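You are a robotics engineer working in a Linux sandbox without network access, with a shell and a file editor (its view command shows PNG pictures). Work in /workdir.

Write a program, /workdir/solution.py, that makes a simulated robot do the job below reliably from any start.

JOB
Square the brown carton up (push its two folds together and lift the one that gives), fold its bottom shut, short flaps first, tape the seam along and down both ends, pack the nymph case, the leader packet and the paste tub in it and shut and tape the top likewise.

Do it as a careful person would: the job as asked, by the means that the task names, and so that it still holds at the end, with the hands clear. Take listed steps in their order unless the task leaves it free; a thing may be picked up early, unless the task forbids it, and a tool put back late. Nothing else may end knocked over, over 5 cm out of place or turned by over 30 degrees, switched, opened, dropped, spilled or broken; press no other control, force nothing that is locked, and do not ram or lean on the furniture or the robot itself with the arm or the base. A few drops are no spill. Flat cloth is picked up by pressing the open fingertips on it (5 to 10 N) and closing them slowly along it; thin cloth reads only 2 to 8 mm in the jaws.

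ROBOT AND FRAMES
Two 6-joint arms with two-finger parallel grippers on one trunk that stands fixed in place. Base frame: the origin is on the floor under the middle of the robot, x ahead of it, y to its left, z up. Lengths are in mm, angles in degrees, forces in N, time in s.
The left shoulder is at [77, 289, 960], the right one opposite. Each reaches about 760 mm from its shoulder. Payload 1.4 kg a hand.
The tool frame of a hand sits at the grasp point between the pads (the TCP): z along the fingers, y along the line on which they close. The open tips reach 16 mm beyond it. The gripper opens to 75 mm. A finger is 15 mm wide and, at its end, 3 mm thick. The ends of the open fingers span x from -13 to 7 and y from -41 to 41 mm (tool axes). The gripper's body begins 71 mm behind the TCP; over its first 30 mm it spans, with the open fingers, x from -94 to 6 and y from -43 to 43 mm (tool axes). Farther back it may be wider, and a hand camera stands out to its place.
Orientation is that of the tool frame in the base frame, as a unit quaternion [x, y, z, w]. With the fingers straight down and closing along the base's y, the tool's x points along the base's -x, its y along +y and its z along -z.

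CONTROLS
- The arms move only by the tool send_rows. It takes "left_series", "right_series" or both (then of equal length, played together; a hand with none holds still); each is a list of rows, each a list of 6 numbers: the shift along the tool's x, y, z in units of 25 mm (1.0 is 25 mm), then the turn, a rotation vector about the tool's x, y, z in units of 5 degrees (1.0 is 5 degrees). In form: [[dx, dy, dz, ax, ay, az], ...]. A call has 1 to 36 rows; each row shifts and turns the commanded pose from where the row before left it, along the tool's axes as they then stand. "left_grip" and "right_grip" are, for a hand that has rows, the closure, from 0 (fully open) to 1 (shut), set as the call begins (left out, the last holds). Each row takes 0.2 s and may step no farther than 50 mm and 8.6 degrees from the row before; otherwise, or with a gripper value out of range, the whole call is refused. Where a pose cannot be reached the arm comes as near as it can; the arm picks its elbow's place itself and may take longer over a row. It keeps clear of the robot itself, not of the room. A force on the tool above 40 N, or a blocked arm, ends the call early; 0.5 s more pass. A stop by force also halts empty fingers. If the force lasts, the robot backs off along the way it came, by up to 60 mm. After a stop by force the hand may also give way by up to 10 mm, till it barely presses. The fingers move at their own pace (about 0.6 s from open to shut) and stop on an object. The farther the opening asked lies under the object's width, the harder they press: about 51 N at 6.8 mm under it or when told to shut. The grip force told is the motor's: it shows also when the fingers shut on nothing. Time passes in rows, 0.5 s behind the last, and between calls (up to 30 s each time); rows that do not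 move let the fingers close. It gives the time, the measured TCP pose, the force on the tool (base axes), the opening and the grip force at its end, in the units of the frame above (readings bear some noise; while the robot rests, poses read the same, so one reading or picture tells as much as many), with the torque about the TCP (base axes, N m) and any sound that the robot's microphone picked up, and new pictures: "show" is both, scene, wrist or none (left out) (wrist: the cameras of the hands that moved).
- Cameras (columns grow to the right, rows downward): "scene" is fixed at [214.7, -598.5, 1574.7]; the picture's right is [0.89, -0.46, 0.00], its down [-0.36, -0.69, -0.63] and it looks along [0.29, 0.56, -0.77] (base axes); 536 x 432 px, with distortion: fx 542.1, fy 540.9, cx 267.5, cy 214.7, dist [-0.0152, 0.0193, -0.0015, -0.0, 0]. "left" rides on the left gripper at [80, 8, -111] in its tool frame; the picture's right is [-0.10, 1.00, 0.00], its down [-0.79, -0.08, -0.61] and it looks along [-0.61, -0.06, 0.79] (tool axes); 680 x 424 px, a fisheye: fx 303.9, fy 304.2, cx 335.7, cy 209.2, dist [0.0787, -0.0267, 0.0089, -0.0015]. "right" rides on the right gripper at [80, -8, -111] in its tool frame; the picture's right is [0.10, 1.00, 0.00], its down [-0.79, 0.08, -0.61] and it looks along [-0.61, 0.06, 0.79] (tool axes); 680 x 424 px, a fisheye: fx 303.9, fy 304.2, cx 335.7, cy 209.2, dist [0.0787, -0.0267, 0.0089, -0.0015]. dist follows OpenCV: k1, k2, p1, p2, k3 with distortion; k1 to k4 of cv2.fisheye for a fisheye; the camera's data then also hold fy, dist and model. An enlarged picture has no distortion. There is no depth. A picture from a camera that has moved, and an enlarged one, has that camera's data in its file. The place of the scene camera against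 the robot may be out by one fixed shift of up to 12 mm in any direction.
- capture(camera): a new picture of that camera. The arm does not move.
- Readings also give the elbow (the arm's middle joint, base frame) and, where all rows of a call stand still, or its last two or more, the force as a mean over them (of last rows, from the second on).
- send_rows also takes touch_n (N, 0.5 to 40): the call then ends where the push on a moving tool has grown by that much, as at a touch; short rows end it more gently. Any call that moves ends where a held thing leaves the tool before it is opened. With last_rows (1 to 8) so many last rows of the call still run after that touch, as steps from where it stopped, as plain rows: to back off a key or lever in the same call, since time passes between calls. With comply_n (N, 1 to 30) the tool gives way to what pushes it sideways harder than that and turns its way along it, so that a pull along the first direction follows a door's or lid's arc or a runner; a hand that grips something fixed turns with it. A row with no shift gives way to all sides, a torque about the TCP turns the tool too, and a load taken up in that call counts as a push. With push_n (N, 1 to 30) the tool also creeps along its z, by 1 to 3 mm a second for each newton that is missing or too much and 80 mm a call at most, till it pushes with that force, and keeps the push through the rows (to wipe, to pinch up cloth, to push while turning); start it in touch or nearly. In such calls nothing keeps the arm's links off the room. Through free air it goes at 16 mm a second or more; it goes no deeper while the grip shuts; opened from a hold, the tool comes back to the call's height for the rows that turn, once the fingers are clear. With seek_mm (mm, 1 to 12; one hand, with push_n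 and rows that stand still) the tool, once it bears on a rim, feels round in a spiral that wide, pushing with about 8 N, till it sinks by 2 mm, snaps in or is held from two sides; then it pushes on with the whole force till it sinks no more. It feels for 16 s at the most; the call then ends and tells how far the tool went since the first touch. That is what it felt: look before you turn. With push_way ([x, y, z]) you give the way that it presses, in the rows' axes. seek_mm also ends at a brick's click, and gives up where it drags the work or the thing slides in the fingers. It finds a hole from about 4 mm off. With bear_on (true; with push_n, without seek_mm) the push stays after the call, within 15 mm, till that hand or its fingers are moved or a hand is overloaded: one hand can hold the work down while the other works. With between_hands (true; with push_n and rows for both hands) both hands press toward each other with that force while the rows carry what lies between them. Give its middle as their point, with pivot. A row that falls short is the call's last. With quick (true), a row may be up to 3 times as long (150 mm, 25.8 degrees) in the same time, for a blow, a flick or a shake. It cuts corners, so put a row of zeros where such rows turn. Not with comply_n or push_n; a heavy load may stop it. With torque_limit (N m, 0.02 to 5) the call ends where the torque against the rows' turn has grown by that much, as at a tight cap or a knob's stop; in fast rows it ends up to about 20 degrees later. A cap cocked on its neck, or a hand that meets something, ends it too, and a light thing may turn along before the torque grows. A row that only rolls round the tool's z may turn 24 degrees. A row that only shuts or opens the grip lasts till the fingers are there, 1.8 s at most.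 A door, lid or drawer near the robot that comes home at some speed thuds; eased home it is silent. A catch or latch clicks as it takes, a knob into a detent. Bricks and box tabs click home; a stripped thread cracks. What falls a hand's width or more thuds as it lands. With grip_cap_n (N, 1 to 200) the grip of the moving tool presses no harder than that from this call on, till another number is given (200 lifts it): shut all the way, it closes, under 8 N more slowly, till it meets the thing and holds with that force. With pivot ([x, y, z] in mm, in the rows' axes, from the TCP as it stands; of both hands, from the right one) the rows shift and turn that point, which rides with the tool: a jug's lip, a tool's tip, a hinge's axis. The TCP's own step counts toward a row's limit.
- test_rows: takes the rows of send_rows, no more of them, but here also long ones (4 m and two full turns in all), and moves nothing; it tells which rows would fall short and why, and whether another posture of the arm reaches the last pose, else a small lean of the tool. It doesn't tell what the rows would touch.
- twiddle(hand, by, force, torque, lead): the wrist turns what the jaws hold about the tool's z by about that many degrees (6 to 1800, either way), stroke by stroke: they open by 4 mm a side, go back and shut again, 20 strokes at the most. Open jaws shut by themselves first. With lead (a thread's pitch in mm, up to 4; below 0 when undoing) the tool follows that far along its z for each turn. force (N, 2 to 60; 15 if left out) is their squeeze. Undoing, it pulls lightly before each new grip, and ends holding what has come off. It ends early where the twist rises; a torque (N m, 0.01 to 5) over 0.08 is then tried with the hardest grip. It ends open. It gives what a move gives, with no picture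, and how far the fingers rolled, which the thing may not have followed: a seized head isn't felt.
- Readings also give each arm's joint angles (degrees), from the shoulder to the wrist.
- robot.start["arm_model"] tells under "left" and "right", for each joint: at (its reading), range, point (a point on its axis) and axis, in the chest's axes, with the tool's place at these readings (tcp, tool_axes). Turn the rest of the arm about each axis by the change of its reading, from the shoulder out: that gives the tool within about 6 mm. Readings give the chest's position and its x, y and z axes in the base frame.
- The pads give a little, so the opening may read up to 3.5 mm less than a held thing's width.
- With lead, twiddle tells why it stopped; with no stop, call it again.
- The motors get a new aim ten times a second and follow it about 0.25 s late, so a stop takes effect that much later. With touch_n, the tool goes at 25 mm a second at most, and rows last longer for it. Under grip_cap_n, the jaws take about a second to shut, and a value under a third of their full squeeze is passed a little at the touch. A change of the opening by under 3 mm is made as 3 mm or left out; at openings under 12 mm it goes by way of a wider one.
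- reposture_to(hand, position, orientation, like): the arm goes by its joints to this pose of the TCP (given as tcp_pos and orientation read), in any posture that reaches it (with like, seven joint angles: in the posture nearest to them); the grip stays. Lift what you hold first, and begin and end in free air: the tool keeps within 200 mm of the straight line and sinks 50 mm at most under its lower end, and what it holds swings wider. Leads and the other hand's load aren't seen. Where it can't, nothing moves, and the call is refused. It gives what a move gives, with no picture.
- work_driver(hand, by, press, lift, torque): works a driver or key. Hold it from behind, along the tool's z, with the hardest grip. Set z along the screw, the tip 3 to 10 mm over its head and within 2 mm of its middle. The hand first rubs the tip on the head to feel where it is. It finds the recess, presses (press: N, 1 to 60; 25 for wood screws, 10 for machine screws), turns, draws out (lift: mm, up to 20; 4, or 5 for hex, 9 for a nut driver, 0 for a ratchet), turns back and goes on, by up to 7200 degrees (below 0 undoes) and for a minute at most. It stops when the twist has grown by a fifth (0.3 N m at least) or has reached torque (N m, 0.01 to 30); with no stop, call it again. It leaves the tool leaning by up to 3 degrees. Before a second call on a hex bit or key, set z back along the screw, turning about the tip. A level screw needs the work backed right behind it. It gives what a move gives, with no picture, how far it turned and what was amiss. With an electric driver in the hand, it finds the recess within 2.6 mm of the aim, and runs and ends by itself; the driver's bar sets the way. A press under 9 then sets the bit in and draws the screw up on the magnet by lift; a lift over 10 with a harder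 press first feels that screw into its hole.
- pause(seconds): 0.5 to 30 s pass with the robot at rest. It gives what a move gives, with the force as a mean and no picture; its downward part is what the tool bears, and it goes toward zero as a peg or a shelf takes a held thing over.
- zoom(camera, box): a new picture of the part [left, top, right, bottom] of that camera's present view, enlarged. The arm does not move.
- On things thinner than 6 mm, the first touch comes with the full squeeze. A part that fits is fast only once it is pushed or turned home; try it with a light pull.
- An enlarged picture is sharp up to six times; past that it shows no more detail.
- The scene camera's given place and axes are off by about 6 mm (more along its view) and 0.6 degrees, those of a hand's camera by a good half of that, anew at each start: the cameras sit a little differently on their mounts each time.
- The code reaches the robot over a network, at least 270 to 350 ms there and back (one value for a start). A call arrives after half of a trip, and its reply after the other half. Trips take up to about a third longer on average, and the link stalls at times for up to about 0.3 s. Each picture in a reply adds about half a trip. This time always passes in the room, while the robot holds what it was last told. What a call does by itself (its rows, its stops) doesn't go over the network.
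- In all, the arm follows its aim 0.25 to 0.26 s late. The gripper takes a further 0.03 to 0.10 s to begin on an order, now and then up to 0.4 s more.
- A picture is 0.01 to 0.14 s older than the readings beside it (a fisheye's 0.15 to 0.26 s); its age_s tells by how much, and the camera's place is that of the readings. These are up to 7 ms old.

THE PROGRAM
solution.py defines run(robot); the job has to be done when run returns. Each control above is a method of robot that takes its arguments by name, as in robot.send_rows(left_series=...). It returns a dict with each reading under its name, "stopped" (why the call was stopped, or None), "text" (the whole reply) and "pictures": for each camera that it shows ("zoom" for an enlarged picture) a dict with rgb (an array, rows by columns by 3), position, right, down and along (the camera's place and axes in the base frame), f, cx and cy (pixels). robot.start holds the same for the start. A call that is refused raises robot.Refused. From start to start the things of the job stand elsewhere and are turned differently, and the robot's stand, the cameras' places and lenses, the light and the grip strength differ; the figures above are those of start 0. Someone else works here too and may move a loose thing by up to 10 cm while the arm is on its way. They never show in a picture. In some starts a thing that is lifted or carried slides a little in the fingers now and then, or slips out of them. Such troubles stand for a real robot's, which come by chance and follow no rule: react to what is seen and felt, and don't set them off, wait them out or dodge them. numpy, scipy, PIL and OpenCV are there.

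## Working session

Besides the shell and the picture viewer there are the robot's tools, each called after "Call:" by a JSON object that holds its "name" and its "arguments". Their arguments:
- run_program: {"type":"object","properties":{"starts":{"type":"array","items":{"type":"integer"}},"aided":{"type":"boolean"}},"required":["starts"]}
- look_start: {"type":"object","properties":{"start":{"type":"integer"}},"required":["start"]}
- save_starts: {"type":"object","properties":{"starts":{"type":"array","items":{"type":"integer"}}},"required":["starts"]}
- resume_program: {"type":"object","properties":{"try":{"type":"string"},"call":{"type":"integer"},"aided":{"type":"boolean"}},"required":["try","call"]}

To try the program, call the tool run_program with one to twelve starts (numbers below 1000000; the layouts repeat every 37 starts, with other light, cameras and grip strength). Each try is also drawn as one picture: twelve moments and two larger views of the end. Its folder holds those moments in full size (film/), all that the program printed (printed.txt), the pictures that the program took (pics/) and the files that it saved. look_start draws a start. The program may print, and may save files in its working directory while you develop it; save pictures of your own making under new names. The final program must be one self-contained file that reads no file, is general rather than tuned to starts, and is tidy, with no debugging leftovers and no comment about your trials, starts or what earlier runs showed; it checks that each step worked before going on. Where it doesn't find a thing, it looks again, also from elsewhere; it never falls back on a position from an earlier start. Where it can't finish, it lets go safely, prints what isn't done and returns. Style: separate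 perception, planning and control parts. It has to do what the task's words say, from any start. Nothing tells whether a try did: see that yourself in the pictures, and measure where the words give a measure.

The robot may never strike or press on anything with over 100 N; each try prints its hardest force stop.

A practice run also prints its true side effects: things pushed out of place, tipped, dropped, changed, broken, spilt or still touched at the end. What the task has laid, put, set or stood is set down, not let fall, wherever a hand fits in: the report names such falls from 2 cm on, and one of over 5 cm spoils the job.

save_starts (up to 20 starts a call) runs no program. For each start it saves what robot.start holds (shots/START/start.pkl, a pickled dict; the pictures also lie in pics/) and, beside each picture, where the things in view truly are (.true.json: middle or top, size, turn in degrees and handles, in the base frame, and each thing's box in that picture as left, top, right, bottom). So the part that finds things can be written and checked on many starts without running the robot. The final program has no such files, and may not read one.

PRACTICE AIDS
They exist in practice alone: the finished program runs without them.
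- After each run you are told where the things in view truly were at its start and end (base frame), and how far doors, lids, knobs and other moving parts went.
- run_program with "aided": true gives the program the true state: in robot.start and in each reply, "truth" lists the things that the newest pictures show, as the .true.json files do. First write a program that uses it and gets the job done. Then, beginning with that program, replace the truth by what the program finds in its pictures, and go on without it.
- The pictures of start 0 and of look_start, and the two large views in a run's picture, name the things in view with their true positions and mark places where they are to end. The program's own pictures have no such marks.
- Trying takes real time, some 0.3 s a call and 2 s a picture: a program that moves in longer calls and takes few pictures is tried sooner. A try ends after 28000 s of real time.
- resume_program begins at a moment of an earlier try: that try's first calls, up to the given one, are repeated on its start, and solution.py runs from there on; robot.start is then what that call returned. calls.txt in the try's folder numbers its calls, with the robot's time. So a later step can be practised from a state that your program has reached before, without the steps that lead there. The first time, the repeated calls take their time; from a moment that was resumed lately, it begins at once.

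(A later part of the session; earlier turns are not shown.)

```bash
cd /workdir; sed -n 330,650p dev/job.py
```

```text
        for pitch in (45, 55, 63):
            self.to(C, wall, -8, pitch, (-4, 0), 8, 'wall')
            if 'snap' in rig.listen():
                log('snap', pitch)  #DEV
                break
        self.to(C, wall + 22, 5, pitch)
        self.to(C, wall + 18, 100, 72, step=20)
        rig.lift('right', 90, step=20)
        self.put_down()

    def leave_seam(self):
        """Once the tape holds the flaps, the right hand makes way."""
        C = self.bench.carton.pose
        self.rig.go('right', hold_pose(C, SHUT_FACE + 12, 18), step=12)
        self.rig.go('right', hold_pose(C, SHUT_FACE + 18, -90), step=20)

    def steady(self):
        """The right hand holds the carton beside the seam, against the push on the far end."""
        C = self.bench.carton.pose
        self.rig.go('right', shifted(steady_pose(C, 25), -50 * C[:3, 1]), steady_pose(C, 18), step=20)
        self.rig.go('right', steady_pose(C, 0, 12), step=10)

    def put_down(self):
        U = gun_ready(self.bench.ground.edge)
        self.rig.travel({'left': self.bearing(up(U, 185), TAPING_GRASP)}, step=25, turn=6)
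        self.rig.go('left', self.bearing(up(U, 20), TAPING_GRASP), step=20)
        self.release(U, TAPING_GRASP)


class Job:
    def __init__(self, robot):
        self.rig = Rig(robot)
        self.bench = Bench(self.rig)
        self.items = Items(self.rig, self.bench)
        self.gun = Gun(self.rig, self.bench)

    def place(self, z, turned=0.0):
        x, y, yaw = self.bench.spot
        return placed(x, y, z, yaw + turned)

    def flat_place(self):
        y = min(self.bench.gun_footprint()[:, 1].min() - FOLD - 130, 70)
        return placed(min(np.clip(self.bench.spot[0] + 45, 0, 445), self.bench.ground.back - 135), y, TABLE, 0)

    def make_room(self):
        self.bench.survey()
        F, goal = self.bench.flat, self.flat_place()
        swept = [footprint(blend(F, goal, t), FLAT_SIZE) for t in np.linspace(0.3, 1, 8)]
        fingers = footprint(goal @ pose((0, -FOLD - 25, 0)), (90, 60))
        self.items.clear(np.vstack(swept + [fingers, footprint(self.place(TABLE), (310, 240))]))

    def fetch_flat(self):
        """Slides the flat carton to where both hands reach its folds, with its bottom flaps near."""
        rig, goal = self.rig, self.flat_place()
        for _ in range(9):
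            F = self.bench.see_flat()
            turn = -heading(F[:3, 0])
            if gap(F, goal)[0] < 18 and abs(turn) < 6:
                return F
            turn = np.clip(turn, -50, 50)
            end = pose(pos(goal), rot(Z, turn) @ F[:3, :3])
            ahead = np.clip(372 - min(F[0, 3], goal[0, 3]) + 2 * abs(turn), -30, 38)
            at = {h: (F[:3, :3].T @ rot(Z, -turn / 2) @ vec(ahead, 92 * SIDE[h], 0))[:2] for h in HANDS}
            rig.travel({h: up(slide_pose(h, F, at[h]), 70) for h in HANDS}, SHUT)
            rig.settle({h: up(slide_pose(h, F, at[h]), 18) for h in HANDS}, tries=1)
            path = [short_of(self.bench.ground.back, blend(F, end, t), min(1, 3 * t)) for t in np.linspace(0, 1, 7)]
            rig.drag({h: [slide_pose(h, P, at[h]) for P in path] for h in HANDS})
            self.bench.flat = path[-1]
        raise Stuck('the flat carton could not be slid into reach')

    def meet_folds(self, F, height):
        """Brings the left fingertips to the foot of their fold and the right ones to the middle of theirs."""
        rig = self.rig

        def beside(clear, z):
            return {h: fold_pose(h, F, SIDE[h] * (FOLD + clear), z[h]) for h in HANDS}

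        rig.travel(beside(16, dict(left=90, right=90)), SHUT)
        rig.settle(beside(16, dict(left=18, right=18)), tries=1)
        level = {}
        for h, lift in (('left', 2.0), ('right', height)):
            rig.touch(h, -35 * Z)
            level[h] = min(rig.tip(h, F)[2], 6) + lift
            rig.nudge(h, 14 * Z)
        rig.move(beside(12, {h: level[h] + 2 for h in HANDS}), step=8)
        for inward in (4, 4, 12):
            steps = {h: Z * (level[h] - rig.tip(h, F)[2]) - inward * SIDE[h] * F[:3, 1] for h in HANDS}
            rig.move({h: shifted(rig.aim(h), steps[h]) for h in HANDS}, step=4)
        return {h: apply(inv(F), tip_of(rig.aim(h)))[1:] + (5 * SIDE[h], 0) for h in HANDS}

    def open_folds(self, F, height):
        """Pushes the two folds together, lifts the right one and leads its wall past upright."""
        rig, tips = self.rig, self.meet_folds(F, height)
        hinge = tips['right'] + (2 * HALF_SHORT, -4)

        def squeeze(hand, force, lift=0.0):
            push = -SIDE[hand] * force * F[:3, 1] - Z * (hand == 'left')
            return pressing(hand, fold_pose(hand, F, *tips[hand] + (0, lift * (hand == 'right'))), push)

        def span():
            return np.linalg.norm(rig.tip('left', F) - rig.tip('right', F))

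        rig.follow({h: [squeeze(h, *p) for p in ((5, 0), (12, 0), (18, 5), (20, 24))] for h in HANDS}, step=4, turn=2)
        held, opened = span(), False
        if held > 2 * FOLD - 35:
            rig.move({'left': squeeze('left', 12), 'right': squeeze('right', 16, 45)}, step=4, turn=2)
            log('folds', round(held), round(span()))  #DEV
            rig.move({'left': squeeze('left', 4), 'right': wall_pose(F, hinge, 45)}, step=4, turn=2)
            rig.go('right', wall_pose(F, hinge, 54), wall_pose(F, hinge, 62), step=8)
            opened = span() < held - 20
            log('folds', round(held), round(span()))  #DEV
        if opened:
            self.crease_corners(F, hinge)
        elif held > 2 * FOLD - 35:
            rig.follow({h: [squeeze(h, 10, 24), squeeze(h, 3, 3)] for h in HANDS}, step=8, turn=3)
        rig.move({h: up(shifted(rig.aim(h), 22 * SIDE[h] * F[:3, 1]), 12) for h in HANDS}, step=12)
        rig.move({h: reachable(h, fold_pose(h, F, SIDE[h] * (FOLD + 25), 190)) for h in HANDS})
        if opened and F[1, 3] < 50:
            ends = ((hinge[0] - 90, 170), (hinge[0] - 90, 50), (-40 - F[1, 3], 50), (-65 - F[1, 3], 60), (-80 - F[1, 3], 190))
            rig.go('right', *[fold_pose('right', F, y, z) for y, z in ends], step=15)
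        return opened

    def crease_corners(self, F, hinge):
        """Holds the walls well past upright, twice, so that they spring back to square."""
        for _ in range(2):
            self.rig.go('right', *[wall_pose(F, hinge, a) for a in np.linspace(65, 118, 11)])
            self.rig.wait(30)
            snap(self.rig, 'max')  #DEV
            self.rig.go('right', *[fold_pose('right', F, hinge[0] + y, z) for y, z in ((55, 170), (-90, 175), (-90, 120))], step=15)
            snap(self.rig, 'rest')  #DEV

    def square(self):
        bench = self.bench
        for height in (8.0, 6.5, 9.5, 7.5, 5.0, 11.0, 8.5):
            F = self.fetch_flat()
            if self.open_folds(F, height):
                bench.flat, bench.carton = None, Carton(lying_tube(F))
                bench.see_carton()
                return
        raise Stuck('the carton did not square up')

    def let_go(self):
        """The right hand leaves the long flap that it pinches."""
        rig = self.rig
        rig.grip('right', 0.5)
        rig.go('right', backed(rig.aim('right'), 70), up(backed(rig.aim('right'), 70), 40))

    def stand_up(self):
        """Stands the tube on its top flaps, turned ahead by as much as the folding turns it back."""
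        rig, bench = self.rig, self.bench
        L, C = bench.carton.pose @ pose((bench.carton.offset(), 0, 0)), self.place(ON_FLAPS, 14)
        rig.travel({'right': up(L @ FLAP_ENTRY, 55)}, {'right': 0.1})
        rig.settle({'right': up(L @ FLAP_ENTRY, 20)}, tries=1)
        rig.go('right', L @ FLAP_ENTRY, L @ upper_flap_grasp(25), step=12, turn=5)
        log('pinch', rig.grip('right', 1))  #DEV
        lifted = shifted(L, vec(0, 10, 50))
        path = [blend(lifted, up(C, 25), t) @ upper_flap_grasp(25 - 25 * t) for t in np.linspace(0, 1, 8)]
        rig.go('right', path[0], step=10)
        rig.go('right', *path, step=20, turn=5)
        rig.settle({'right': up(C, 18) @ upper_flap_grasp(0)}, tries=1)
        rig.go('right', C @ upper_flap_grasp(0), step=8)
        self.let_go()
        bench.see_carton(pose=C @ pose((15, 0, 0)), shear=12.0)

    def align(self):
        """Slides the carton back to the work spot by a long flap, if it has wandered off."""
        rig, bench, grasp = self.rig, self.bench, upper_flap_grasp(0)
        for _ in range(3):
            C = bench.carton.pose
            goal = self.place(C[2, 3], 1)
            if gap(C, goal)[0] < 20 and gap(C, goal)[1] < 5:
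                return
            rig.travel({'right': up(C @ backed(grasp, 70), 20)}, {'right': 0.2})
            rig.settle({'right': C @ backed(grasp, 60)}, tries=1)
            rig.settle({'right': C @ grasp}, tries=1, step=20)
            log('pinch', rig.grip('right', 1))  #DEV
            rig.go('right', *[up(blend(C, goal, t), 2) @ grasp for t in (0.5, 1)], step=10, turn=3)
            rig.settle({'right': goal @ grasp}, tries=1)
            self.let_go()
            bench.see_carton(pose=goal)

    def splay(self):
        """Bends the long flaps outward, so that the short ones pass between them."""
        rig, C = self.rig, self.bench.carton.pose

        def tips(y, z):
            return {h: splay_pose(h, C, y, z) for h in HANDS}

        rig.travel(tips(52, 150), SHUT)
        rig.settle(tips(52, 135), tries=1)
        for y, z, step in ((52, 96, 12), (84, 96, 6), (58, 100, 10), (58, 160, 30)):
            rig.move(tips(y, z), step=step)
        self.bench.see_carton()

    def start_shorts(self):
        """Bends the short flaps in one by one from above, as a squeeze would collapse the loose tube."""
        rig, bench = self.rig, self.bench
        for k, end in enumerate((1, -1)):
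            for _ in range(4):
                carton = bench.carton
                first = min(carton.shorts[k], 0)
                if carton.shorts[k] > 22:
                    break
                rig.travel({'left': starting_pose(carton, end, first, lift=45, inward=-12), 'right': parked('right')}, SHUT)
                rig.settle({'left': starting_pose(carton, end, first, lift=22, inward=-12)}, tries=1)
                presses = zip((first + 5, 12, 20, 30, 45, 60, 72), (3, 5, 6, 6, 6, 6, 6))
                if not rig.go('left', *[starting_pose(carton, end, a, f, inward=5) for a, f in presses], step=4):
                    rig.wait(5)
                    rig.go('left', *[starting_pose(carton, end, a) for a in (60, 45, 30)], step=15)
                rig.go('left', starting_pose(carton, end, 25, lift=50), step=15)
                squared = carton.pose @ pose(R=rot(Z, -0.6 * carton.shear))
                bench.see_carton(pose=squared, shear=2.0, shorts=tuple(np.where(np.arange(2) == k, 38, carton.shorts)))
            else:
                raise Stuck('a short flap does not bend in')

    def fold_shorts(self):
        """Folds both short flaps far past level, so that they spring back no farther than level."""
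        rig, bench = self.rig, self.bench
        for _ in range(4):
            C, now = bench.carton.pose, dict(zip(HANDS, bench.carton.shorts))
            rig.travel({h: short_pose(h, C, min(now[h], 60) - 22, lift=62) for h in HANDS}, SHUT)
            rig.settle({h: short_pose(h, C, now[h] - 22) for h in HANDS}, tries=1, step=15)
            angles = [*np.arange(min(now.values()) + 5, 141, 15), 150, 160]
            folds = {h: [short_pose(h, C, max(a, now[h]), min(5.5, a / 4) if a < 80 else 4) for a in angles] for h in HANDS}
            if not rig.follow(folds, step=5):
                rig.wait(20)
                rig.follow({h: [short_pose(h, C, a) for a in (130, 105, 80, 55)] for h in HANDS}, step=15)
            rig.move({h: short_pose(h, C, 55, lift=70) for h in HANDS}, step=20)
            if min(bench.see_carton(shorts=(92.0, 92.0)).shorts) > 85:
                return
            if min(bench.carton.shorts) < 40:
                self.splay()
        raise Stuck('the short flaps do not stay down')

    def fold_longs(self):
        """Creases the long flaps one by one, then holds both down with the right hand."""
        rig, bench = self.rig, self.bench
        for side in (-1, 1):
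            C = bench.carton.pose
            over = long_pose(C, side, 0, lift=60 if side > 0 else 35, inward=-12)
            rig.travel({'left': parked('left'), 'right': over}, {'right': 1})
            rig.settle({'right': long_pose(C, side, 0, lift=22, inward=-12)}, tries=1)
            last = ((60, 8), (75, 8), (90, 8)) if side < 0 else ((60, 11), (72, 12), (82, 12))
            path = [long_pose(C, side, a, f, inward=5 * (side < 0 or a < 40))
                    for a, f in ((5, 3), (12, 6), (20, 8), (30, 8), (45, 8), *last)]
            rig.go('right', *path, step=8)
            rig.wait(5)
            rig.go('right', long_pose(C, side, 90, lift=70), step=15)
            bench.see_carton(longs=(50.0 * (side > 0), 50.0))
        C = bench.carton.pose
        aside = watching('left', pos(C) + 50 * Z, -62, 55, 450)
        rig.travel({'left': aside, 'right': hold_pose(C, 130, 38)}, {'right': 1})
        rig.settle({'right': hold_pose(C, 110, 38)}, tries=1)
        rig.go('right', *[hold_pose(C, *p) for p in ((80, 35, 8), (65, 28, 12), (55, 18, 14), (49, 18, 14))], step=8)
        bench.carton = fit_carton([rig.view(h) for h in HANDS], bench.carton._replace(longs=(90.0, 90.0)))

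    def close_end(self):
        self.fold_shorts()
        self.align()
        self.fold_longs()
        self.gun.tape()
        C = self.bench.see_carton().pose
        self.bench.watch({'left': watching('left', apply(C, (100, 0, 20)), heading(C[:3, 0]) - 125, 55, 260)})

    def close_bottom(self):
        self.start_shorts()
        self.close_end()

    def turn_over(self):
        """Tips the carton onto its far end with both hands, then stands it on its bottom with the left."""
        rig, bench = self.rig, self.bench
        C, (x, y, _) = bench.carton.pose, bench.spot
        end = placed(min(max(x - 25, 385), bench.ground.back - 181), y, TABLE, 5)

        def clamp(angle, force=0.0, clear=0.0, lift=0.0):
            return {h: up(clamp_pose(h, C, end, angle, force, clear), lift) for h in HANDS}

        rig.travel(clamp(0, 0, 18, 50), SHUT)
        rig.settle(clamp(0, 0, 18), tries=1, step=15)
        rig.move(clamp(0), step=5)
        angles = (0, 5, 10, 15, 22, 30, 38, 45, 52, 60, 66, 72, 78, 84, 90)
        rig.follow({h: [clamp(a, 12)[h] for a in angles] for h in HANDS}, step=8, turn=4)
        rig.move(clamp(90, 0, 18), step=6)
        rig.move({h: reachable(h, T) for h, T in clamp(90, 0, 40, 60).items()})
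        lying = end @ pose((LONG_HINGE + FLAP, 0, 103.5), rot(Y, -90))
        N = swung(bench.see_carton(pose=lying, shorts=(0.0, 0.0), longs=(0.0, 0.0), legs=90.0).pose, -22)
        C = self.place(ON_BOTTOM)
        grasp = side_flap_grasp(N, C)
        rig.travel({'left': up(N @ backed(grasp, 48), 120), 'right': parked('right')}, {'left': 0.1})
        rig.settle({'left': N @ backed(grasp, 48)}, tries=1)
        rig.settle({'left': N @ grasp}, tries=1, step=12)
        log('pinch', rig.grip('left', 1))  #DEV
        rig.go('left', *[righting(N, C, t) @ grasp for t in np.linspace(0, 1, 9)], step=15, turn=5)
        rig.settle({'left': righting(N, C, 1) @ grasp}, tries=1)
        rig.go('left', C @ grasp, step=6)
        rig.grip('left', 0.5)
        rig.go('left', backed(rig.aim('left'), 45))
        bench.see_carton(pose=C)

    def pack(self):
        self.splay()
        for name in (CASE, PACKET, TUB):
            self.items.stow(name)

    def steps(self):
        return [('make room for the carton', self.make_room),
                ('square the carton up', self.square),
                ('stand it bottom up', self.stand_up),
                ('lay the tape gun ready', lambda: self.gun.lay(gun_ready(self.bench.ground.edge))),
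                ('shut and tape the bottom', self.close_bottom),
                ('turn the carton over', self.turn_over),
                ('pack the items', self.pack),
                ('shut and tape the top', self.close_end),
                ('put the tape gun back', lambda: self.gun.lay(self.gun.home))]
```

```bash
cd /workdir; cat dev/log.py dev/stub.py dev/main.py dev/exp.py env.py res.py mk.sh lg.sh pr.sh
```

```text
import builtins, pickle
np.set_printoptions(precision=1, suppress=True, linewidth=200)
_LOG = open('log.txt', 'w'); _REC = open('rec.pkl', 'wb'); SEEN=[]; _N=[0]
def log(*a): builtins.print(*a, file=_LOG, flush=True)
def I(v): return ','.join(str(int(round(x))) for x in v)
def dump(*a): pickle.dump(a,_REC); _REC.flush()
def trace(g, hands):
    import sys
    r = g.last; s = ''; f=sys._getframe(1)
    while f.f_locals.get('self') is g: f=f.f_back
    dump('move',dict(g.sent),{k:v for k,v in r.items() if k not in('pictures','text','truth')},f.f_code.co_name,f.f_lineno,dict(g.trim))
    for h in hands:
        P, A = g.pose(h), g.aim(h)
        s += f" {h[0]} {I(pos(P))} d{I(pos(P)-pos(A))} r{I(rotvec(P@inv(A)))} F{I(r[h+'_force'])} w{g.width(h):.0f} m{joints(h,g.sent[h])[1]:.0f}"
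    st = str(r['stopped'] or '')
    st = ('touch' if 'changed by as much' in st else '!STOP '+st[:110]) if st else ''
    extra = ['!'+l[:12]+l[-90:] for l in r['text'].split('\n') if any(k in l for k in ('fell short', 'falls short', 'out of reach'))]
    log(f"#{r['clock']:.0f} {f.f_code.co_name}{s} {st} {' '.join(extra)[:150]} {r.get('heard','')}")
def seen(g,hand,reply):
    T={t['name']:t for t in reply.get('truth',[])}; SEEN.append(T); _N[0]=g
    dump('view',hand,g.pose(hand),g.width(hand),T,g.last['clock'],{h:g.pose(h) for h in HANDS})
def merged(views):
    T={}
    for v in views: T.update(SEEN[v.id])
    return T
def record(fn,views,args,res):
    dump('call',fn,[v.id for v in views],args,tuple(res) if isinstance(res,tuple) else res)
    log('  >',fn,args[0] if fn=='find_item' else '',show(res)); return res
def show(r):
    if r is None: return 'None'
    if isinstance(r,tuple): return show(r[0])+f' sh{r[1]:.0f} S{I(r[2])} L{I(r[3])}'
    if r.shape==(4,4):
        k=0 if abs(r[2,0])<0.7 else 1
        return I(pos(r))+f' yaw{heading(r[:3,k]):.0f}'
    return I(r)
def true_flat(views):
    T=merged(views)
    if 'brown carton' in T:
        t=T['brown carton']; return placed(*t['centre'][:2],TABLE,t['yaw']+90)@pose((0,-70,0))
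    for n,y in (('brown carton back wall',-70),('brown carton left wall',100)):
        if n in T:
            t=T[n]; return placed(*t['centre'][:2],TABLE,heading(t['axis'])+180)@pose((0,-y,0))
def true_gun(views,guess):
    t=merged(views).get('red tape gun')
    return None if t is None else placed(*t['centre'],t['yaw'])@pose(-GUN_MIDDLE)
def true_item(views,name,guess):
    t=merged(views).get(name)
    if t is None: return None
    yaw=t['yaw']
    if guess is not None: yaw=heading(guess[:3,0])+(0 if name==TUB else wrap(yaw-heading(guess[:3,0]),180))
    return placed(*t['centre'],yaw)
def true_carton(views,guess):
    T={k.replace('brown carton','c'):v for k,v in merged(views).items()}
    ws=[k for k in ('c left wall','c right wall','c back wall') if k in T]
    if not ws: return None
    w=T[ws[0]]['now']; w=180-w if 'back' in ws[0] else w
    if w<45: return None
    loc={'c':(70*cos(w),72*sin(w),0),'c back wall':(-70*cos(w),-72*sin(w),0),'c left wall':(102,0,0),'c right wall':(-102,0,0)}
    ks=[k for k in loc if k in T]
    if len(ks)<2: return None
    A=np.array([loc[k] for k in ks],float); B=np.array([T[k]['centre'] for k in ks])
    R=Rotation.align_vectors(np.vstack([B-B.mean(0),150*vec(*T[ws[0]]['axis'])]),np.vstack([A-A.mean(0),150*Z]))[0].as_matrix()
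    K=pose(B.mean(0)-R@A.mean(0),R); e='bottom'; sh=90-w; names=('left','right')
    if K[:3,2]@guess.pose[:3,2]<0: K=K@pose(R=rot(Y,180)); e='top'; sh=-sh; names=names[::-1]
    f=lambda n,d: T.get(f'c {n} {e} flap',{'now':d})['now']
    tilt=np.linalg.norm(rotvec(rot(Z,-heading((K[:3,:3]@guess.pose[:3,:3].T)[:,0]))@K[:3,:3]@guess.pose[:3,:3].T))
    if tilt>3: log('  ! tilt',round(tilt))
    if tilt>25: return None
    return Carton(K,sh,tuple(f(n,d) for n,d in zip(names,guess.shorts)),tuple(f(n,d) for n,d in zip(('front','back'),guess.longs)),guess.legs)
def true_roller(view,carton,guess):
    g=_N[0]; t=SEEN[view.id].get('red tape gun')
    if t is None:
        r=g.robot.capture(camera='left'); dump('skip'); t={t['name']:t for t in r.get('truth',[])}.get('red tape gun')
    if t is None: return None
    U=g.pose('left')@inv(TAPING_GRASP)
    a=unit(apply(U,(-235.5,33.5,0))-apply(U,GUN_MIDDLE)); b=unit(vec(*t['handles'][0])-vec(*t['centre']))
    R=from_rotvec(np.degrees(np.cross(a,b)))@U[:3,:3]
    log('   guess',I(guess))
    return apply(inv(carton.pose),vec(*t['centre'])-R@GUN_MIDDLE)
def snap(g,tag,cam='scene'):
    r=g.robot.capture(camera=cam); dump('skip'); T={t['name'].replace('brown carton','c'):t for t in r.get('truth',[])}
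    f=lambda n: '%.0f'%T[n]['now'] if n in T else '-'
    log('  snap',tag,'w',f('c left wall'),f('c right wall'),*[e[0]+' '+'/'.join(f(f'c {n} {e} flap') for n in ('left','right','front','back')) for e in ('bottom','top')],*[I(T[k]['centre']) for k in ('c left wall','c right wall') if k in T])
from collections import namedtuple
class Carton(namedtuple('Carton','pose shear shorts longs legs',defaults=(0.0,(0.0,0.0),(0.0,0.0),0.0))):
    def offset(self): return -HALF_SHORT*sin(self.shear)
class View:
    def __init__(s,pic,tcp,hand,width): s.pic,s.tcp,s.hand,s.width=pic,tcp,hand,width; s.id=len(SEEN)-1
def find_flat(views): return record('find_flat',views,(),true_flat(views))
def find_gun(views,guess=None): return record('find_gun',views,(guess,),true_gun(views,guess))
def find_item(views,name,guess=None): return record('find_item',views,(name,guess),true_item(views,name,guess))
def fit_carton(views,guess,steady=False): return record('fit_carton',views,(tuple(guess),steady),true_carton(views,guess))
def find_roller(view,carton,guess): return record('find_roller',[view],(tuple(carton),guess),true_roller(view,carton,guess))
class Ground:
    def __init__(s,views,loose):
        record('Ground',views,(loose,),None); t=merged(views)['scrap tray']['centre']
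        s.tray=vec(*t[:2]); s.edge=t[0]-185; s.back=merged(views).get('carton leaflet',{'centre':[t[0]+230]})['centre'][0]-120
    def room(s,P):
        q=np.abs(P-s.tray)-(42,52)
        r=np.abs(P-s.tray+(0,200))-(55,55)
        return min((P[:,0]-s.edge).min(),np.linalg.norm(np.maximum(q,0),axis=1).min(),np.linalg.norm(np.maximum(r,0),axis=1).min(),(P[:,1]-(s.tray[1]-340)).min(),(s.tray[0]+np.where(P[:,1]<s.tray[1]+20,70,330)-P[:,0]).min())
Rig.seen=seen
def run(robot):
    import traceback
    job=Job(robot); steps=job.steps(); first=0
    if STATE:
        S=pickle.loads(bytes.fromhex(STATE)); first=S['k']
        job.rig.sent,job.rig.trim=S['sent'],S['trim']; job.gun.home=S['home']
        for k,v in S['bench'].items(): setattr(job.bench,k,v)
        if job.bench.carton is not None: job.bench.carton=Carton(*job.bench.carton)
        job.bench.ground=Ground.__new__(Ground); job.bench.ground.__dict__=S['ground']
    if 'experiment' in globals(): steps[first]=('exp',lambda: experiment(job))
    for k,(name,step) in list(enumerate(steps))[first:LAST]:
        b=job.bench
        if k:
            job.rig.wait(0.5)
            dump('state',dict(k=k,clock=job.rig.last['clock'],sent=job.rig.sent,trim=job.rig.trim,home=job.gun.home,ground=b.ground.__dict__,bench=dict(flat=b.flat,gun=b.gun,carton=None if b.carton is None else tuple(b.carton),spot=b.spot,items=b.items)))
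        log('==',k,name)
        try: step()
        except Exception: log('!!',traceback.format_exc()[-600:]); print('failed',name); return
    log('== done')
def experiment(job):
    import re
    rig=job.rig
    R=rot(Y,-90+21)@DOWN
    def at(c): return pose(vec(*c)-R@vec(80,8,-111),R)
    for y in (-30,40,110,180,250):
        out=[]
        for x in (130,150,170,185,200,215,230):
            path=[at((240,y,990)),at((x,y,990))]+[at((x,y,z)) for z in range(960,769,-10)]
            steps=[inv(A)@B for A,B in zip([rig.sent['left']]+path,path)]
            r=rig.robot.test_rows(left_series=[np.r_[pos(S)/25,rotvec(S)/5].tolist() for S in steps])
            m=re.search(r"row (\d+): ([^;]*); short by ([\d.]+)",r['text'])
            out.append(f"{x}:{960-10*(int(m[1])-3)+float(m[3]):.0f}({m[2][-9:]})" if m else f'{x}:ok')
            if y==110 and x==170: log(r['text'][:900])
        log(y,*out)
import os,glob,pickle,sys
from res import recs
_src=''.join(open(f'/workdir/dev/{n}.py').read()+'\n' for n in ('geo','things','plan'))
exec(_src)
np.set_printoptions(precision=1, suppress=True, linewidth=200)
def I(v): return ','.join(str(int(round(x))) for x in v)
def rundir(r): return sorted(glob.glob(f'/workdir/runs/{r}*'))[0]
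def rpose(r,h): return pose(r[h+'_tcp_pos'],Rotation.from_quat(r[h+'_orientation']).as_matrix())
"""res.py RUN STEP[@CLOCK] [LAST] -> dev/resume.py ; res.py - 0 LAST for a fresh run"""
import sys,glob,pickle
def recs(d):
    f=open(d+'/rec.pkl','rb')
    while True:
        try: yield pickle.load(f)
        except EOFError: return
if __name__=='__main__':
    last=int(sys.argv[3]) if len(sys.argv)>3 else 99; st=''
    if sys.argv[1]!='-':
        d=sorted(glob.glob(f'/workdir/runs/{sys.argv[1]}*'))[0]; k,_,t=sys.argv[2].partition('@')
        if t:
            for r in recs(d):
                if r[0]=='state':
                    if r[1]['clock']>float(t)+.3: break
                    S=r[1]
                if r[0]=='move':
                    if r[2]['clock']>float(t)+.3: break
                    S['sent']=r[1]
                    if len(r)>5: S['trim']=r[5]
                if r[0]=='call' and r[4] is not None:
                    if r[1]=='fit_carton': S['bench'].update(carton=r[4],flat=None)
                    if r[1]=='find_gun': S['bench']['gun']=r[4]
            S['k']=int(k); S['clock']=float(t)
        else: S=[r[1] for r in recs(d) if r[0]=='state' and r[1]['k']==int(k)][0]
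        st=pickle.dumps(S).hex()
        L=[l.split() for l in open(d+'/calls.txt') if l.split() and l.split()[0].isdigit()]
        print(d.split('/')[-1],min(L,key=lambda l:abs(float(l[1])-S['clock'])))
    open('/workdir/dev/resume.py','w').write(f'STATE={st!r}\nLAST={last}\n')
#!/bin/bash
cd /workdir; for f in "$@"; do cat dev/$f.py; echo; done > solution.py; python3 -m py_compile solution.py
#!/bin/bash
d=$(ls -dt /workdir/runs/* | head -1); [ -n "$1" ] && d=$(ls -d /workdir/runs/$1* | head -1)
sed 's/STOP stopped in row/STOP row/; s/the force on the tool changed by as much as was asked.*/touch/; s/the force on the tool passed its limit//; s/\[ */[/g; s/  */ /g' $d/log.txt | cut -c1-${W:-220}
#!/bin/bash
# short digest of a run
W=${W:-150} /workdir/lg.sh $1 | grep -E '^==|^!!|!STOP|!|^ > fit_carton|pinch|^near|^top|^far|snap [0-9]|^folds|^drag|^aside|Error|Stuck' | grep -v '^ > fit_carton.*L90' | cut -c1-${W:-150}
```

```bash
cd /workdir; ls runs | tail -12; for s in 3 0 18; do echo "--- $s"; ./pr.sh 076_start$s | tail -32; done; cat dry.py | head -120
```

```text
069_start10
070_start10
071_start10
072_start10
073_start10
074_start10
075_start17
075_start3
075_start34
076_start0
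076_start18
076_start3
--- 3
== 0 make room for the carton
aside paste tub 255,-86,746 yaw-126 286,-447,746 yaw147 30
aside leader packet 324,-5,744 yaw12 307,-339,744 yaw-54 30
drag nymph case 582,-89,743 -93,-37,0 31
aside nymph case 485,-128,743 yaw86 298,-223,743 yaw63 23
== 1 square the carton up
folds 334 332
folds 334 294
 > fit_carton 362,110,804 yaw85 sh-2 S0,0 L0,0
== 2 stand it bottom up
pinch 3.3
 > fit_carton 350,83,846 yaw53 sh14 S0,0 L0,1
== 3 lay the tape gun ready
== 4 shut and tape the bottom
 > fit_carton 344,92,846 yaw47 sh3 S41,0 L-2,1
 > fit_carton 357,105,846 yaw44 sh4 S41,35 L-1,-2
 > fit_carton 357,107,846 yaw41 sh3 S100,100 L-1,-2
pinch 2.6
 > fit_carton 335,71,846 yaw40 sh3 S96,90 L-1,-1
pinch 2.6
 > fit_carton 338,72,846 yaw40 sh3 S96,90 L-1,-1
pinch 2.6
 > fit_carton 337,72,846 yaw40 sh3 S96,90 L-1,-1
#520 fold_longs r 369,54,939 d-1,2,4 r1,-1,-1 F0,0,4 w0 m54 !STOP row 19 (right hand): at 44 N (the readings are from after th 
 > fit_carton 311,69,846 yaw32 sh3 S95,90 L1,31
 > fit_carton 311,67,846 yaw32 sh3 S95,90 L42,43
#560 fold_longs l 226,246,1086 d10,1,4 r0,-2,1 F0,0,1 w75 m2 r 259,25,1045 d11,8,2 r1,1,-3 F0,0,2 w0 m29 !left hand ou row 7 (row 7: joint 4 at its en
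#564 fold_longs l 216,260,1120 d10,3,1 r0,0,0 F0,0,-1 w75 m5 !left hand ou row 4 (row 4: joint 4 at its end (1 is at the shoulder); short by 7.0 mm an
!! lution.py", line 1439, in run
 raise Stuck(f'the way of the {hand} hand is blocked')
<run_path>.Stuck: the way of the left hand is blocked
--- 0
== 0 make room for the carton
aside paste tub 418,-247,746 yaw153 437,-545,746 yaw117 30
aside leader packet 481,-345,744 yaw33 450,-427,744 yaw-63 27
drag nymph case 622,-329,743 -100,5,0 34
== 1 square the carton up
folds 323 321
folds 323 294
 > fit_carton 439,52,804 yaw89 sh-2 S0,0 L0,0
== 2 stand it bottom up
pinch 2.7
#266 let_go r 494,-31,940 d8,5,10 r2,-2,0 F-2,-2,0 w38 m74 !right hand o1 (row 1: the arm can't take that pose from this posture; short by 0.0 mm and 
 > fit_carton 473,40,846 yaw43 sh14 S0,0 L1,-5
== 3 lay the tape gun ready
== 4 shut and tape the bottom
 > fit_carton 463,46,846 yaw40 sh3 S41,0 L-2,-5
 > fit_carton 474,54,846 yaw40 sh4 S41,39 L-2,-5
 > fit_carton 474,54,846 yaw39 sh3 S103,103 L-1,-5
pinch 2.7
#415 let_go r 478,-39,934 d7,4,4 r2,-2,0 F0,0,0 w38 m68 !right hand o1 (row 1: the arm can't take that pose from this posture; short by 0.0 mm and 4.0
 > fit_carton 457,24,846 yaw30 sh3 S97,93 L-1,-5
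 > fit_carton 459,24,846 yaw27 sh1 S97,93 L-2,52
 > fit_carton 464,22,846 yaw28 sh3 S97,93 L47,52
 > fit_carton 410,-443,846 yaw52 sh-2 S97,93 L53,52
#536 to l 356,-89,1103 d-1,9,-27 r7,2,3 F-6,22,-2 w22 m58 !left hand ou arm can: row 8 (row 8: the arm would meet the other arm; short by 3.0 mm and 0
!! Traceback (most recent call last):
 raise Stuck('the tape gun was stopped')
<run_path>.Stuck: the tape gun was stopped
--- 18
 > fit_carton 381,88,846 yaw43 sh5 S40,36 L-1,-5
 > fit_carton 384,87,846 yaw41 sh3 S96,91 L-1,-5
pinch 2.5
 > fit_carton 351,58,846 yaw42 sh3 S96,91 L-1,-4
#407 fold_longs r 391,43,950 d2,2,8 r1,-2,-1 F0,-2,6 w0 m54 !STOP row 19 (right hand): at 45 N (the readings are from after th 
 > fit_carton 372,65,846 yaw35 sh3 S96,91 L0,24
 > fit_carton 376,61,846 yaw35 sh3 S96,91 L28,30
 > fit_carton 368,72,845 yaw35 sh3 S96,91 L57,55
#477 tape l 428,389,992 d-5,2,-5 r0,0,2 F0,1,-1 w0 m38 !STOP row 9 (left hand): the held thing left the tool; the commanded pose is now the measured o
 > fit_carton 376,60,846 yaw35 sh2 S96,91 L77,76
near 
 > fit_carton 376,60,846 yaw35 sh2 S96,91 L77,76
 > fit_carton 376,60,846 yaw35 sh2 S96,91 L77,76
 > fit_carton 376,60,846 yaw35 sh2 S96,91 L76,76
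top 
 > fit_carton 382,63,846 yaw35 sh3 S96,91 L48,62
top2 
 > fit_carton 382,63,846 yaw35 sh3 S96,90 L48,62
far 
 > fit_carton 382,68,846 yaw35 sh2 S96,90 L48,46
== 5 turn the carton over
 > fit_carton 504,62,834 yaw95 sh2 S0,1 L6,1
pinch 2.5
 ! tilt 37
 > fit_carton None
 ! tilt 37
 > fit_carton None
 ! tilt 37
 > fit_carton None
!! Traceback (most recent call last):
 raise Stuck(f'the {what} is not to be seen')
<run_path>.Stuck: the carton is not to be seen
"""dry run with a perfect robot: IK margins, arm-arm clearance, leaflet, trunk"""
import sys,os,collections,traceback
sys.path.insert(0,'/workdir'); from layouts import layout
import clear as CL
os.chdir('/tmp')
for f in 'geo things log stub plan rig job'.split(): exec(compile(open(f'/workdir/dev/{f}.py').read(),f+'.py','exec'))
def log(*a):
    if os.environ.get('V') and a[0] in('drag','aside'): print(*a)
def dump(*a): pass
def snap(*a): pass
Rig.seen=lambda g,h,r: SEEN.append({})
W={}
class Fake:
    def __init__(s):
        s.T={'left':pose((317,104,967),DOWN),'right':pose((238,-485,1010),DOWN)}; s.w={h:75 for h in HANDS}; s.t=0; s.start=s.reply(); s.rows=[]; s.n=0;s.p=0
    def reply(s,**k):
        r=dict(stopped=None,clock=s.t,text='',heard='rip snap',pictures={h:None for h in HANDS})
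        for h in HANDS: r[h+'_tcp_pos']=pos(s.T[h]); r[h+'_orientation']=Rotation.from_matrix(s.T[h][:3,:3]).as_quat(); r[h+'_gripper_width']=s.w[h]
        r.update(k); return r
    def capture(s,camera): s.p+=1; return s.reply()
    def pause(s,seconds): s.t+=seconds; return s.reply()
    def send_rows(s,**a):
        s.n+=1; s.rows=[]; hs=[h for h in HANDS if h+'_series' in a]; n=len(a[hs[0]+'_series']); st=None
        if 'touch_n' in a: n=(n+1)//2; st='touch'
        for h in hs:
            if h+'_grip' in a: s.w[h]=75*(1-a[h+'_grip'])
            if a.get(h+'_grip')==1 and 'grip_cap_n' in a:
                f=sys._getframe()
                while f and f.f_code.co_name not in('pick','take'): f=f.f_back
                s.w[h]=3.5 if f is None else 22 if f.f_code.co_name=='take' else SIZE[f.f_locals['name']][1]
        for i in range(n):
            for h in hs:
                r=vec(*a[h+'_series'][i]); s.T[h]=s.T[h]@pose(r[:3]*25,from_rotvec(r[3:]*5))
            s.rows.append(dict(s.T))
        s.t+=0.2*n+0.9; return s.reply(stopped=st)
def trace(g,hands):
    f=sys._getframe(1)
    while f.f_locals.get('self') is g: f=f.f_back
    while f.f_code.co_name in('to','watch','<lambda>','see','see_carton','see_gun','see_item','see_flat'): f=f.f_back
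    key=f'{W["k"]}{f.f_code.co_name}:{f.f_lineno}'; rows=g.robot.rows
    def note(kind,v): W['res'][key,kind]=min(W['res'].get((key,kind),999),v)
    for T in rows[::-2]:
        A={h:CL.armpts(h,T[h],g.width(h)) for h in HANDS}
        note('arms',CL.pp(A['left'][::2],A['right'][::2])-32)
        for h in hands:
            note('ik-'+h[0],joints(h,T[h])[1]-1); P=A[h]
            if h=='left' and W['job'].gun.in_hand and W['k'] in(4,7): P=np.vstack([P,CL.tf(T[h]@inv(TAPING_GRASP),CL.gunpts())])
            m=(np.abs(P[:,1]-W['ly'])<175)&(P[:,2]-P[:,3]<1000)
            if m.any(): note('leaf-'+h[0],((W['back']+(P[m,2]-730)*0.43-P[m,0])*0.92-P[m,3]).min()-10)
            for zt,xf,yw in ((850,165,330),(960,60,215)):
                q=np.c_[P[:,0]-xf,P[:,2]-zt,np.abs(P[:,1])-yw]; d=np.linalg.norm(np.maximum(q,0),axis=1)+np.minimum(q.max(1),0)-P[:,3]
                d[len(CL.handpts()):len(A[h])]=99
                i=d.argmin(); note('trunk-'+h[0],d[i]-30)
                if os.environ.get('T') and d[i]<30: print(key,h,'pt',i,len(CL.handpts()),P[i].round(),round(d[i]))
            if h=='left' and W['job'].gun.in_hand: note('gunarm',CL.pp(CL.tf(T[h]@inv(TAPING_GRASP),CL.gunpts()),A['right'])-15 if W['k'] in(4,7) else 99)
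def find_flat(views): return W['job'].bench.flat if W['job'].bench.flat is not None else W['flat']
def find_gun(views,guess=None): return W['job'].bench.gun if W['job'].bench.gun is not None else W['gun']
def find_item(views,name,guess=None): return W['job'].bench.items.get(name,W['items'][name])
def fit_carton(views,guess,steady=False): return guess
def find_roller(view,carton,guess): return guess
_of=Job.open_folds
Job.open_folds=lambda s,F,h: _of(s,F,h) or True
def merged(views): return {'scrap tray':{'centre':W['tray']}}
def record(*a): pass
TRAY={8:(560,-255),13:(510,-355),16:(460,-355),21:(510,-255),22:(510,-255),27:(410,-405),31:(560,-305),34:(560,-255),35:(510,-305),36:(560,-305)}
def one(s):
    L=layout(s); tray=L['scrap tray']['centre'][:2] if 'scrap tray' in L else vec(*L['spool nut']['centre'][:2])+(0,200) if 'spool nut' in L else TRAY[s]; d=vec(*tray)-(460,-355)
    c=L.get('brown carton',{'centre':vec(435,180)+d,'yaw':-90}); gun=L.get('red tape gun',{'centre':vec(454,415)+d,'yaw':0})
    W.update(tray=tray,back=585+d[0],ly=110+d[1],res={},flat=placed(*c['centre'][:2],TABLE,c['yaw']+90)@pose((0,-70,0)),gun=placed(*gun['centre'][:2],GUN_LEVEL,gun['yaw'])@pose(-GUN_MIDDLE),items={n:placed(*L[n]['centre'],L[n]['yaw']) for n in SIZE})
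    job=W['job']=Job(Fake()); moved=''
    for k,(name,step) in enumerate(job.steps()[:int(os.environ.get('N',99))]):
        W['k']=k
        try: step()
        except Exception: print(s,'FAIL',name,traceback.format_exc()[-500:]); break
        if k==0: moved={n[:2]:I(pos(A)[:2]) for n,A in job.bench.items.items() if gap(A,W['items'][n])[0]>1}
    r=job.rig.robot
    print(s,'d',d,I(job.bench.spot),moved,' '.join(f'{k}/{kind}{v:.0f}' for (k,kind),v in W['res'].items() if v<0),flush=True)
for s in sys.argv[1:]: one(int(s))
```

View /workdir/start0/pics/000_scene.png

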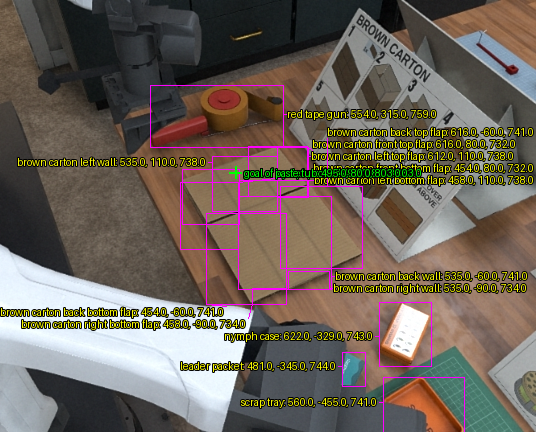

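```bash
cd /workdir; ls runs/076_start18; ls runs/076_start18/film; cat runs/076_start18/printed.txt | head; W=200 ./lg.sh 076_start18 | grep -n -B22 -A3 'held thing left'; grep -n '47[0-9]\.' runs/076_start18/calls.txt | head
```

```text
calls.txt
film
film.png
log.txt
pics
printed.txt
rec.pkl
solution.py
00_0s.png
01_29s.png
02_61s.png
03_84s.png
04_111s.png
05_162s.png
06_207s.png
07_263s.png
08_330s.png
09_412s.png
10_542s.png
11_660s.png
failed turn the carton over
176-#424 fold_longs r 310,161,973 d-11,-8,-13 r-4,3,1 F3,3,1 w0 m27 
177-#425 fold_longs r 320,170,984 d-1,1,-2 r0,0,0 F2,3,0 w0 m26 
178-#430 fold_longs r 361,107,935 d5,20,51 r12,-4,3 F-4,-4,22 w0 m26 
179-#438 fold_longs r 373,110,982 d6,4,3 r1,-1,0 F0,0,-2 w0 m26 
180-#442 watch l 292,205,1073 d3,1,2 r0,-1,1 F0,0,0 w75 m10 r 306,-61,1092 d17,13,20 r2,0,-2 F1,1,0 w75 m20 
181- > fit_carton 376,61,846 yaw35 sh3 S96,91 L28,30
182-#448 fold_longs l 260,273,1107 d8,2,5 r0,-1,1 F0,0,2 w75 m8 r 393,119,992 d4,2,-2 r0,-2,1 F-4,-3,-2 w0 m26 
183-#448 fold_longs r 391,118,970 d1,1,-4 r0,0,0 F4,2,1 w0 m26 
184-#450 fold_longs r 393,120,973 d3,3,-1 r1,-1,0 F3,2,-1 w0 m26 
185-#453 fold_longs r 396,105,931 d1,25,53 r14,0,1 F-1,0,22 w0 m29 
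186- > fit_carton 368,72,845 yaw35 sh3 S96,91 L57,55
187-#458 watch l 359,390,957 d6,-5,7 r-1,-1,-2 F-2,-1,-1 w75 m32 
188- > find_gun 464,265,759 yaw-64
189-#463 take l 417,452,852 d9,-3,6 r0,-1,-2 F-2,-1,0 w75 m34 
190-#464 take l 416,450,824 d7,-4,8 r-1,0,-1 F-1,0,1 w75 m34 
191-#465 take l 410,453,814 d2,-1,-2 r-1,-1,0 F2,1,0 w75 m34 
192- > find_gun 464,265,759 yaw-64
193-#467 take l 410,454,797 d2,0,1 r0,-1,0 F1,-1,1 w75 m34 
194-#468 take l 412,455,795 d4,0,-1 r0,-1,0 F-2,-2,0 w75 m34 
195-#469 take l 410,454,757 d1,-1,1 r0,0,0 F-1,0,1 w75 m34 
196-#471 take l 412,455,756 d4,0,0 r0,-1,0 F1,2,5 w22 m34 
197-#474 tape l 414,455,903 d1,6,-10 r2,1,1 F1,1,-6 w22 m26 
198:#477 tape l 428,389,992 d-5,2,-5 r0,0,2 F0,1,-1 w0 m38 !STOP row 9 (left hand): the held thing left the tool; the commanded pose is now the measured one thud
199-#478 tape l 434,392,1042 d1,5,-5 r1,-2,2 F-2,-1,0 w0 m26 
200-#484 tape l 304,228,1160 d-3,5,-7 r-1,2,3 F0,0,1 w0 m12 
201-#486 tape l 198,86,1177 d-10,-2,-4 r0,1,-1 F0,0,1 w0 m27 
207:207 470.6 s send_rows
208:208 473.7 s send_rows
209:209 476.7 s send_rows
210:210 478.0 s send_rows
```

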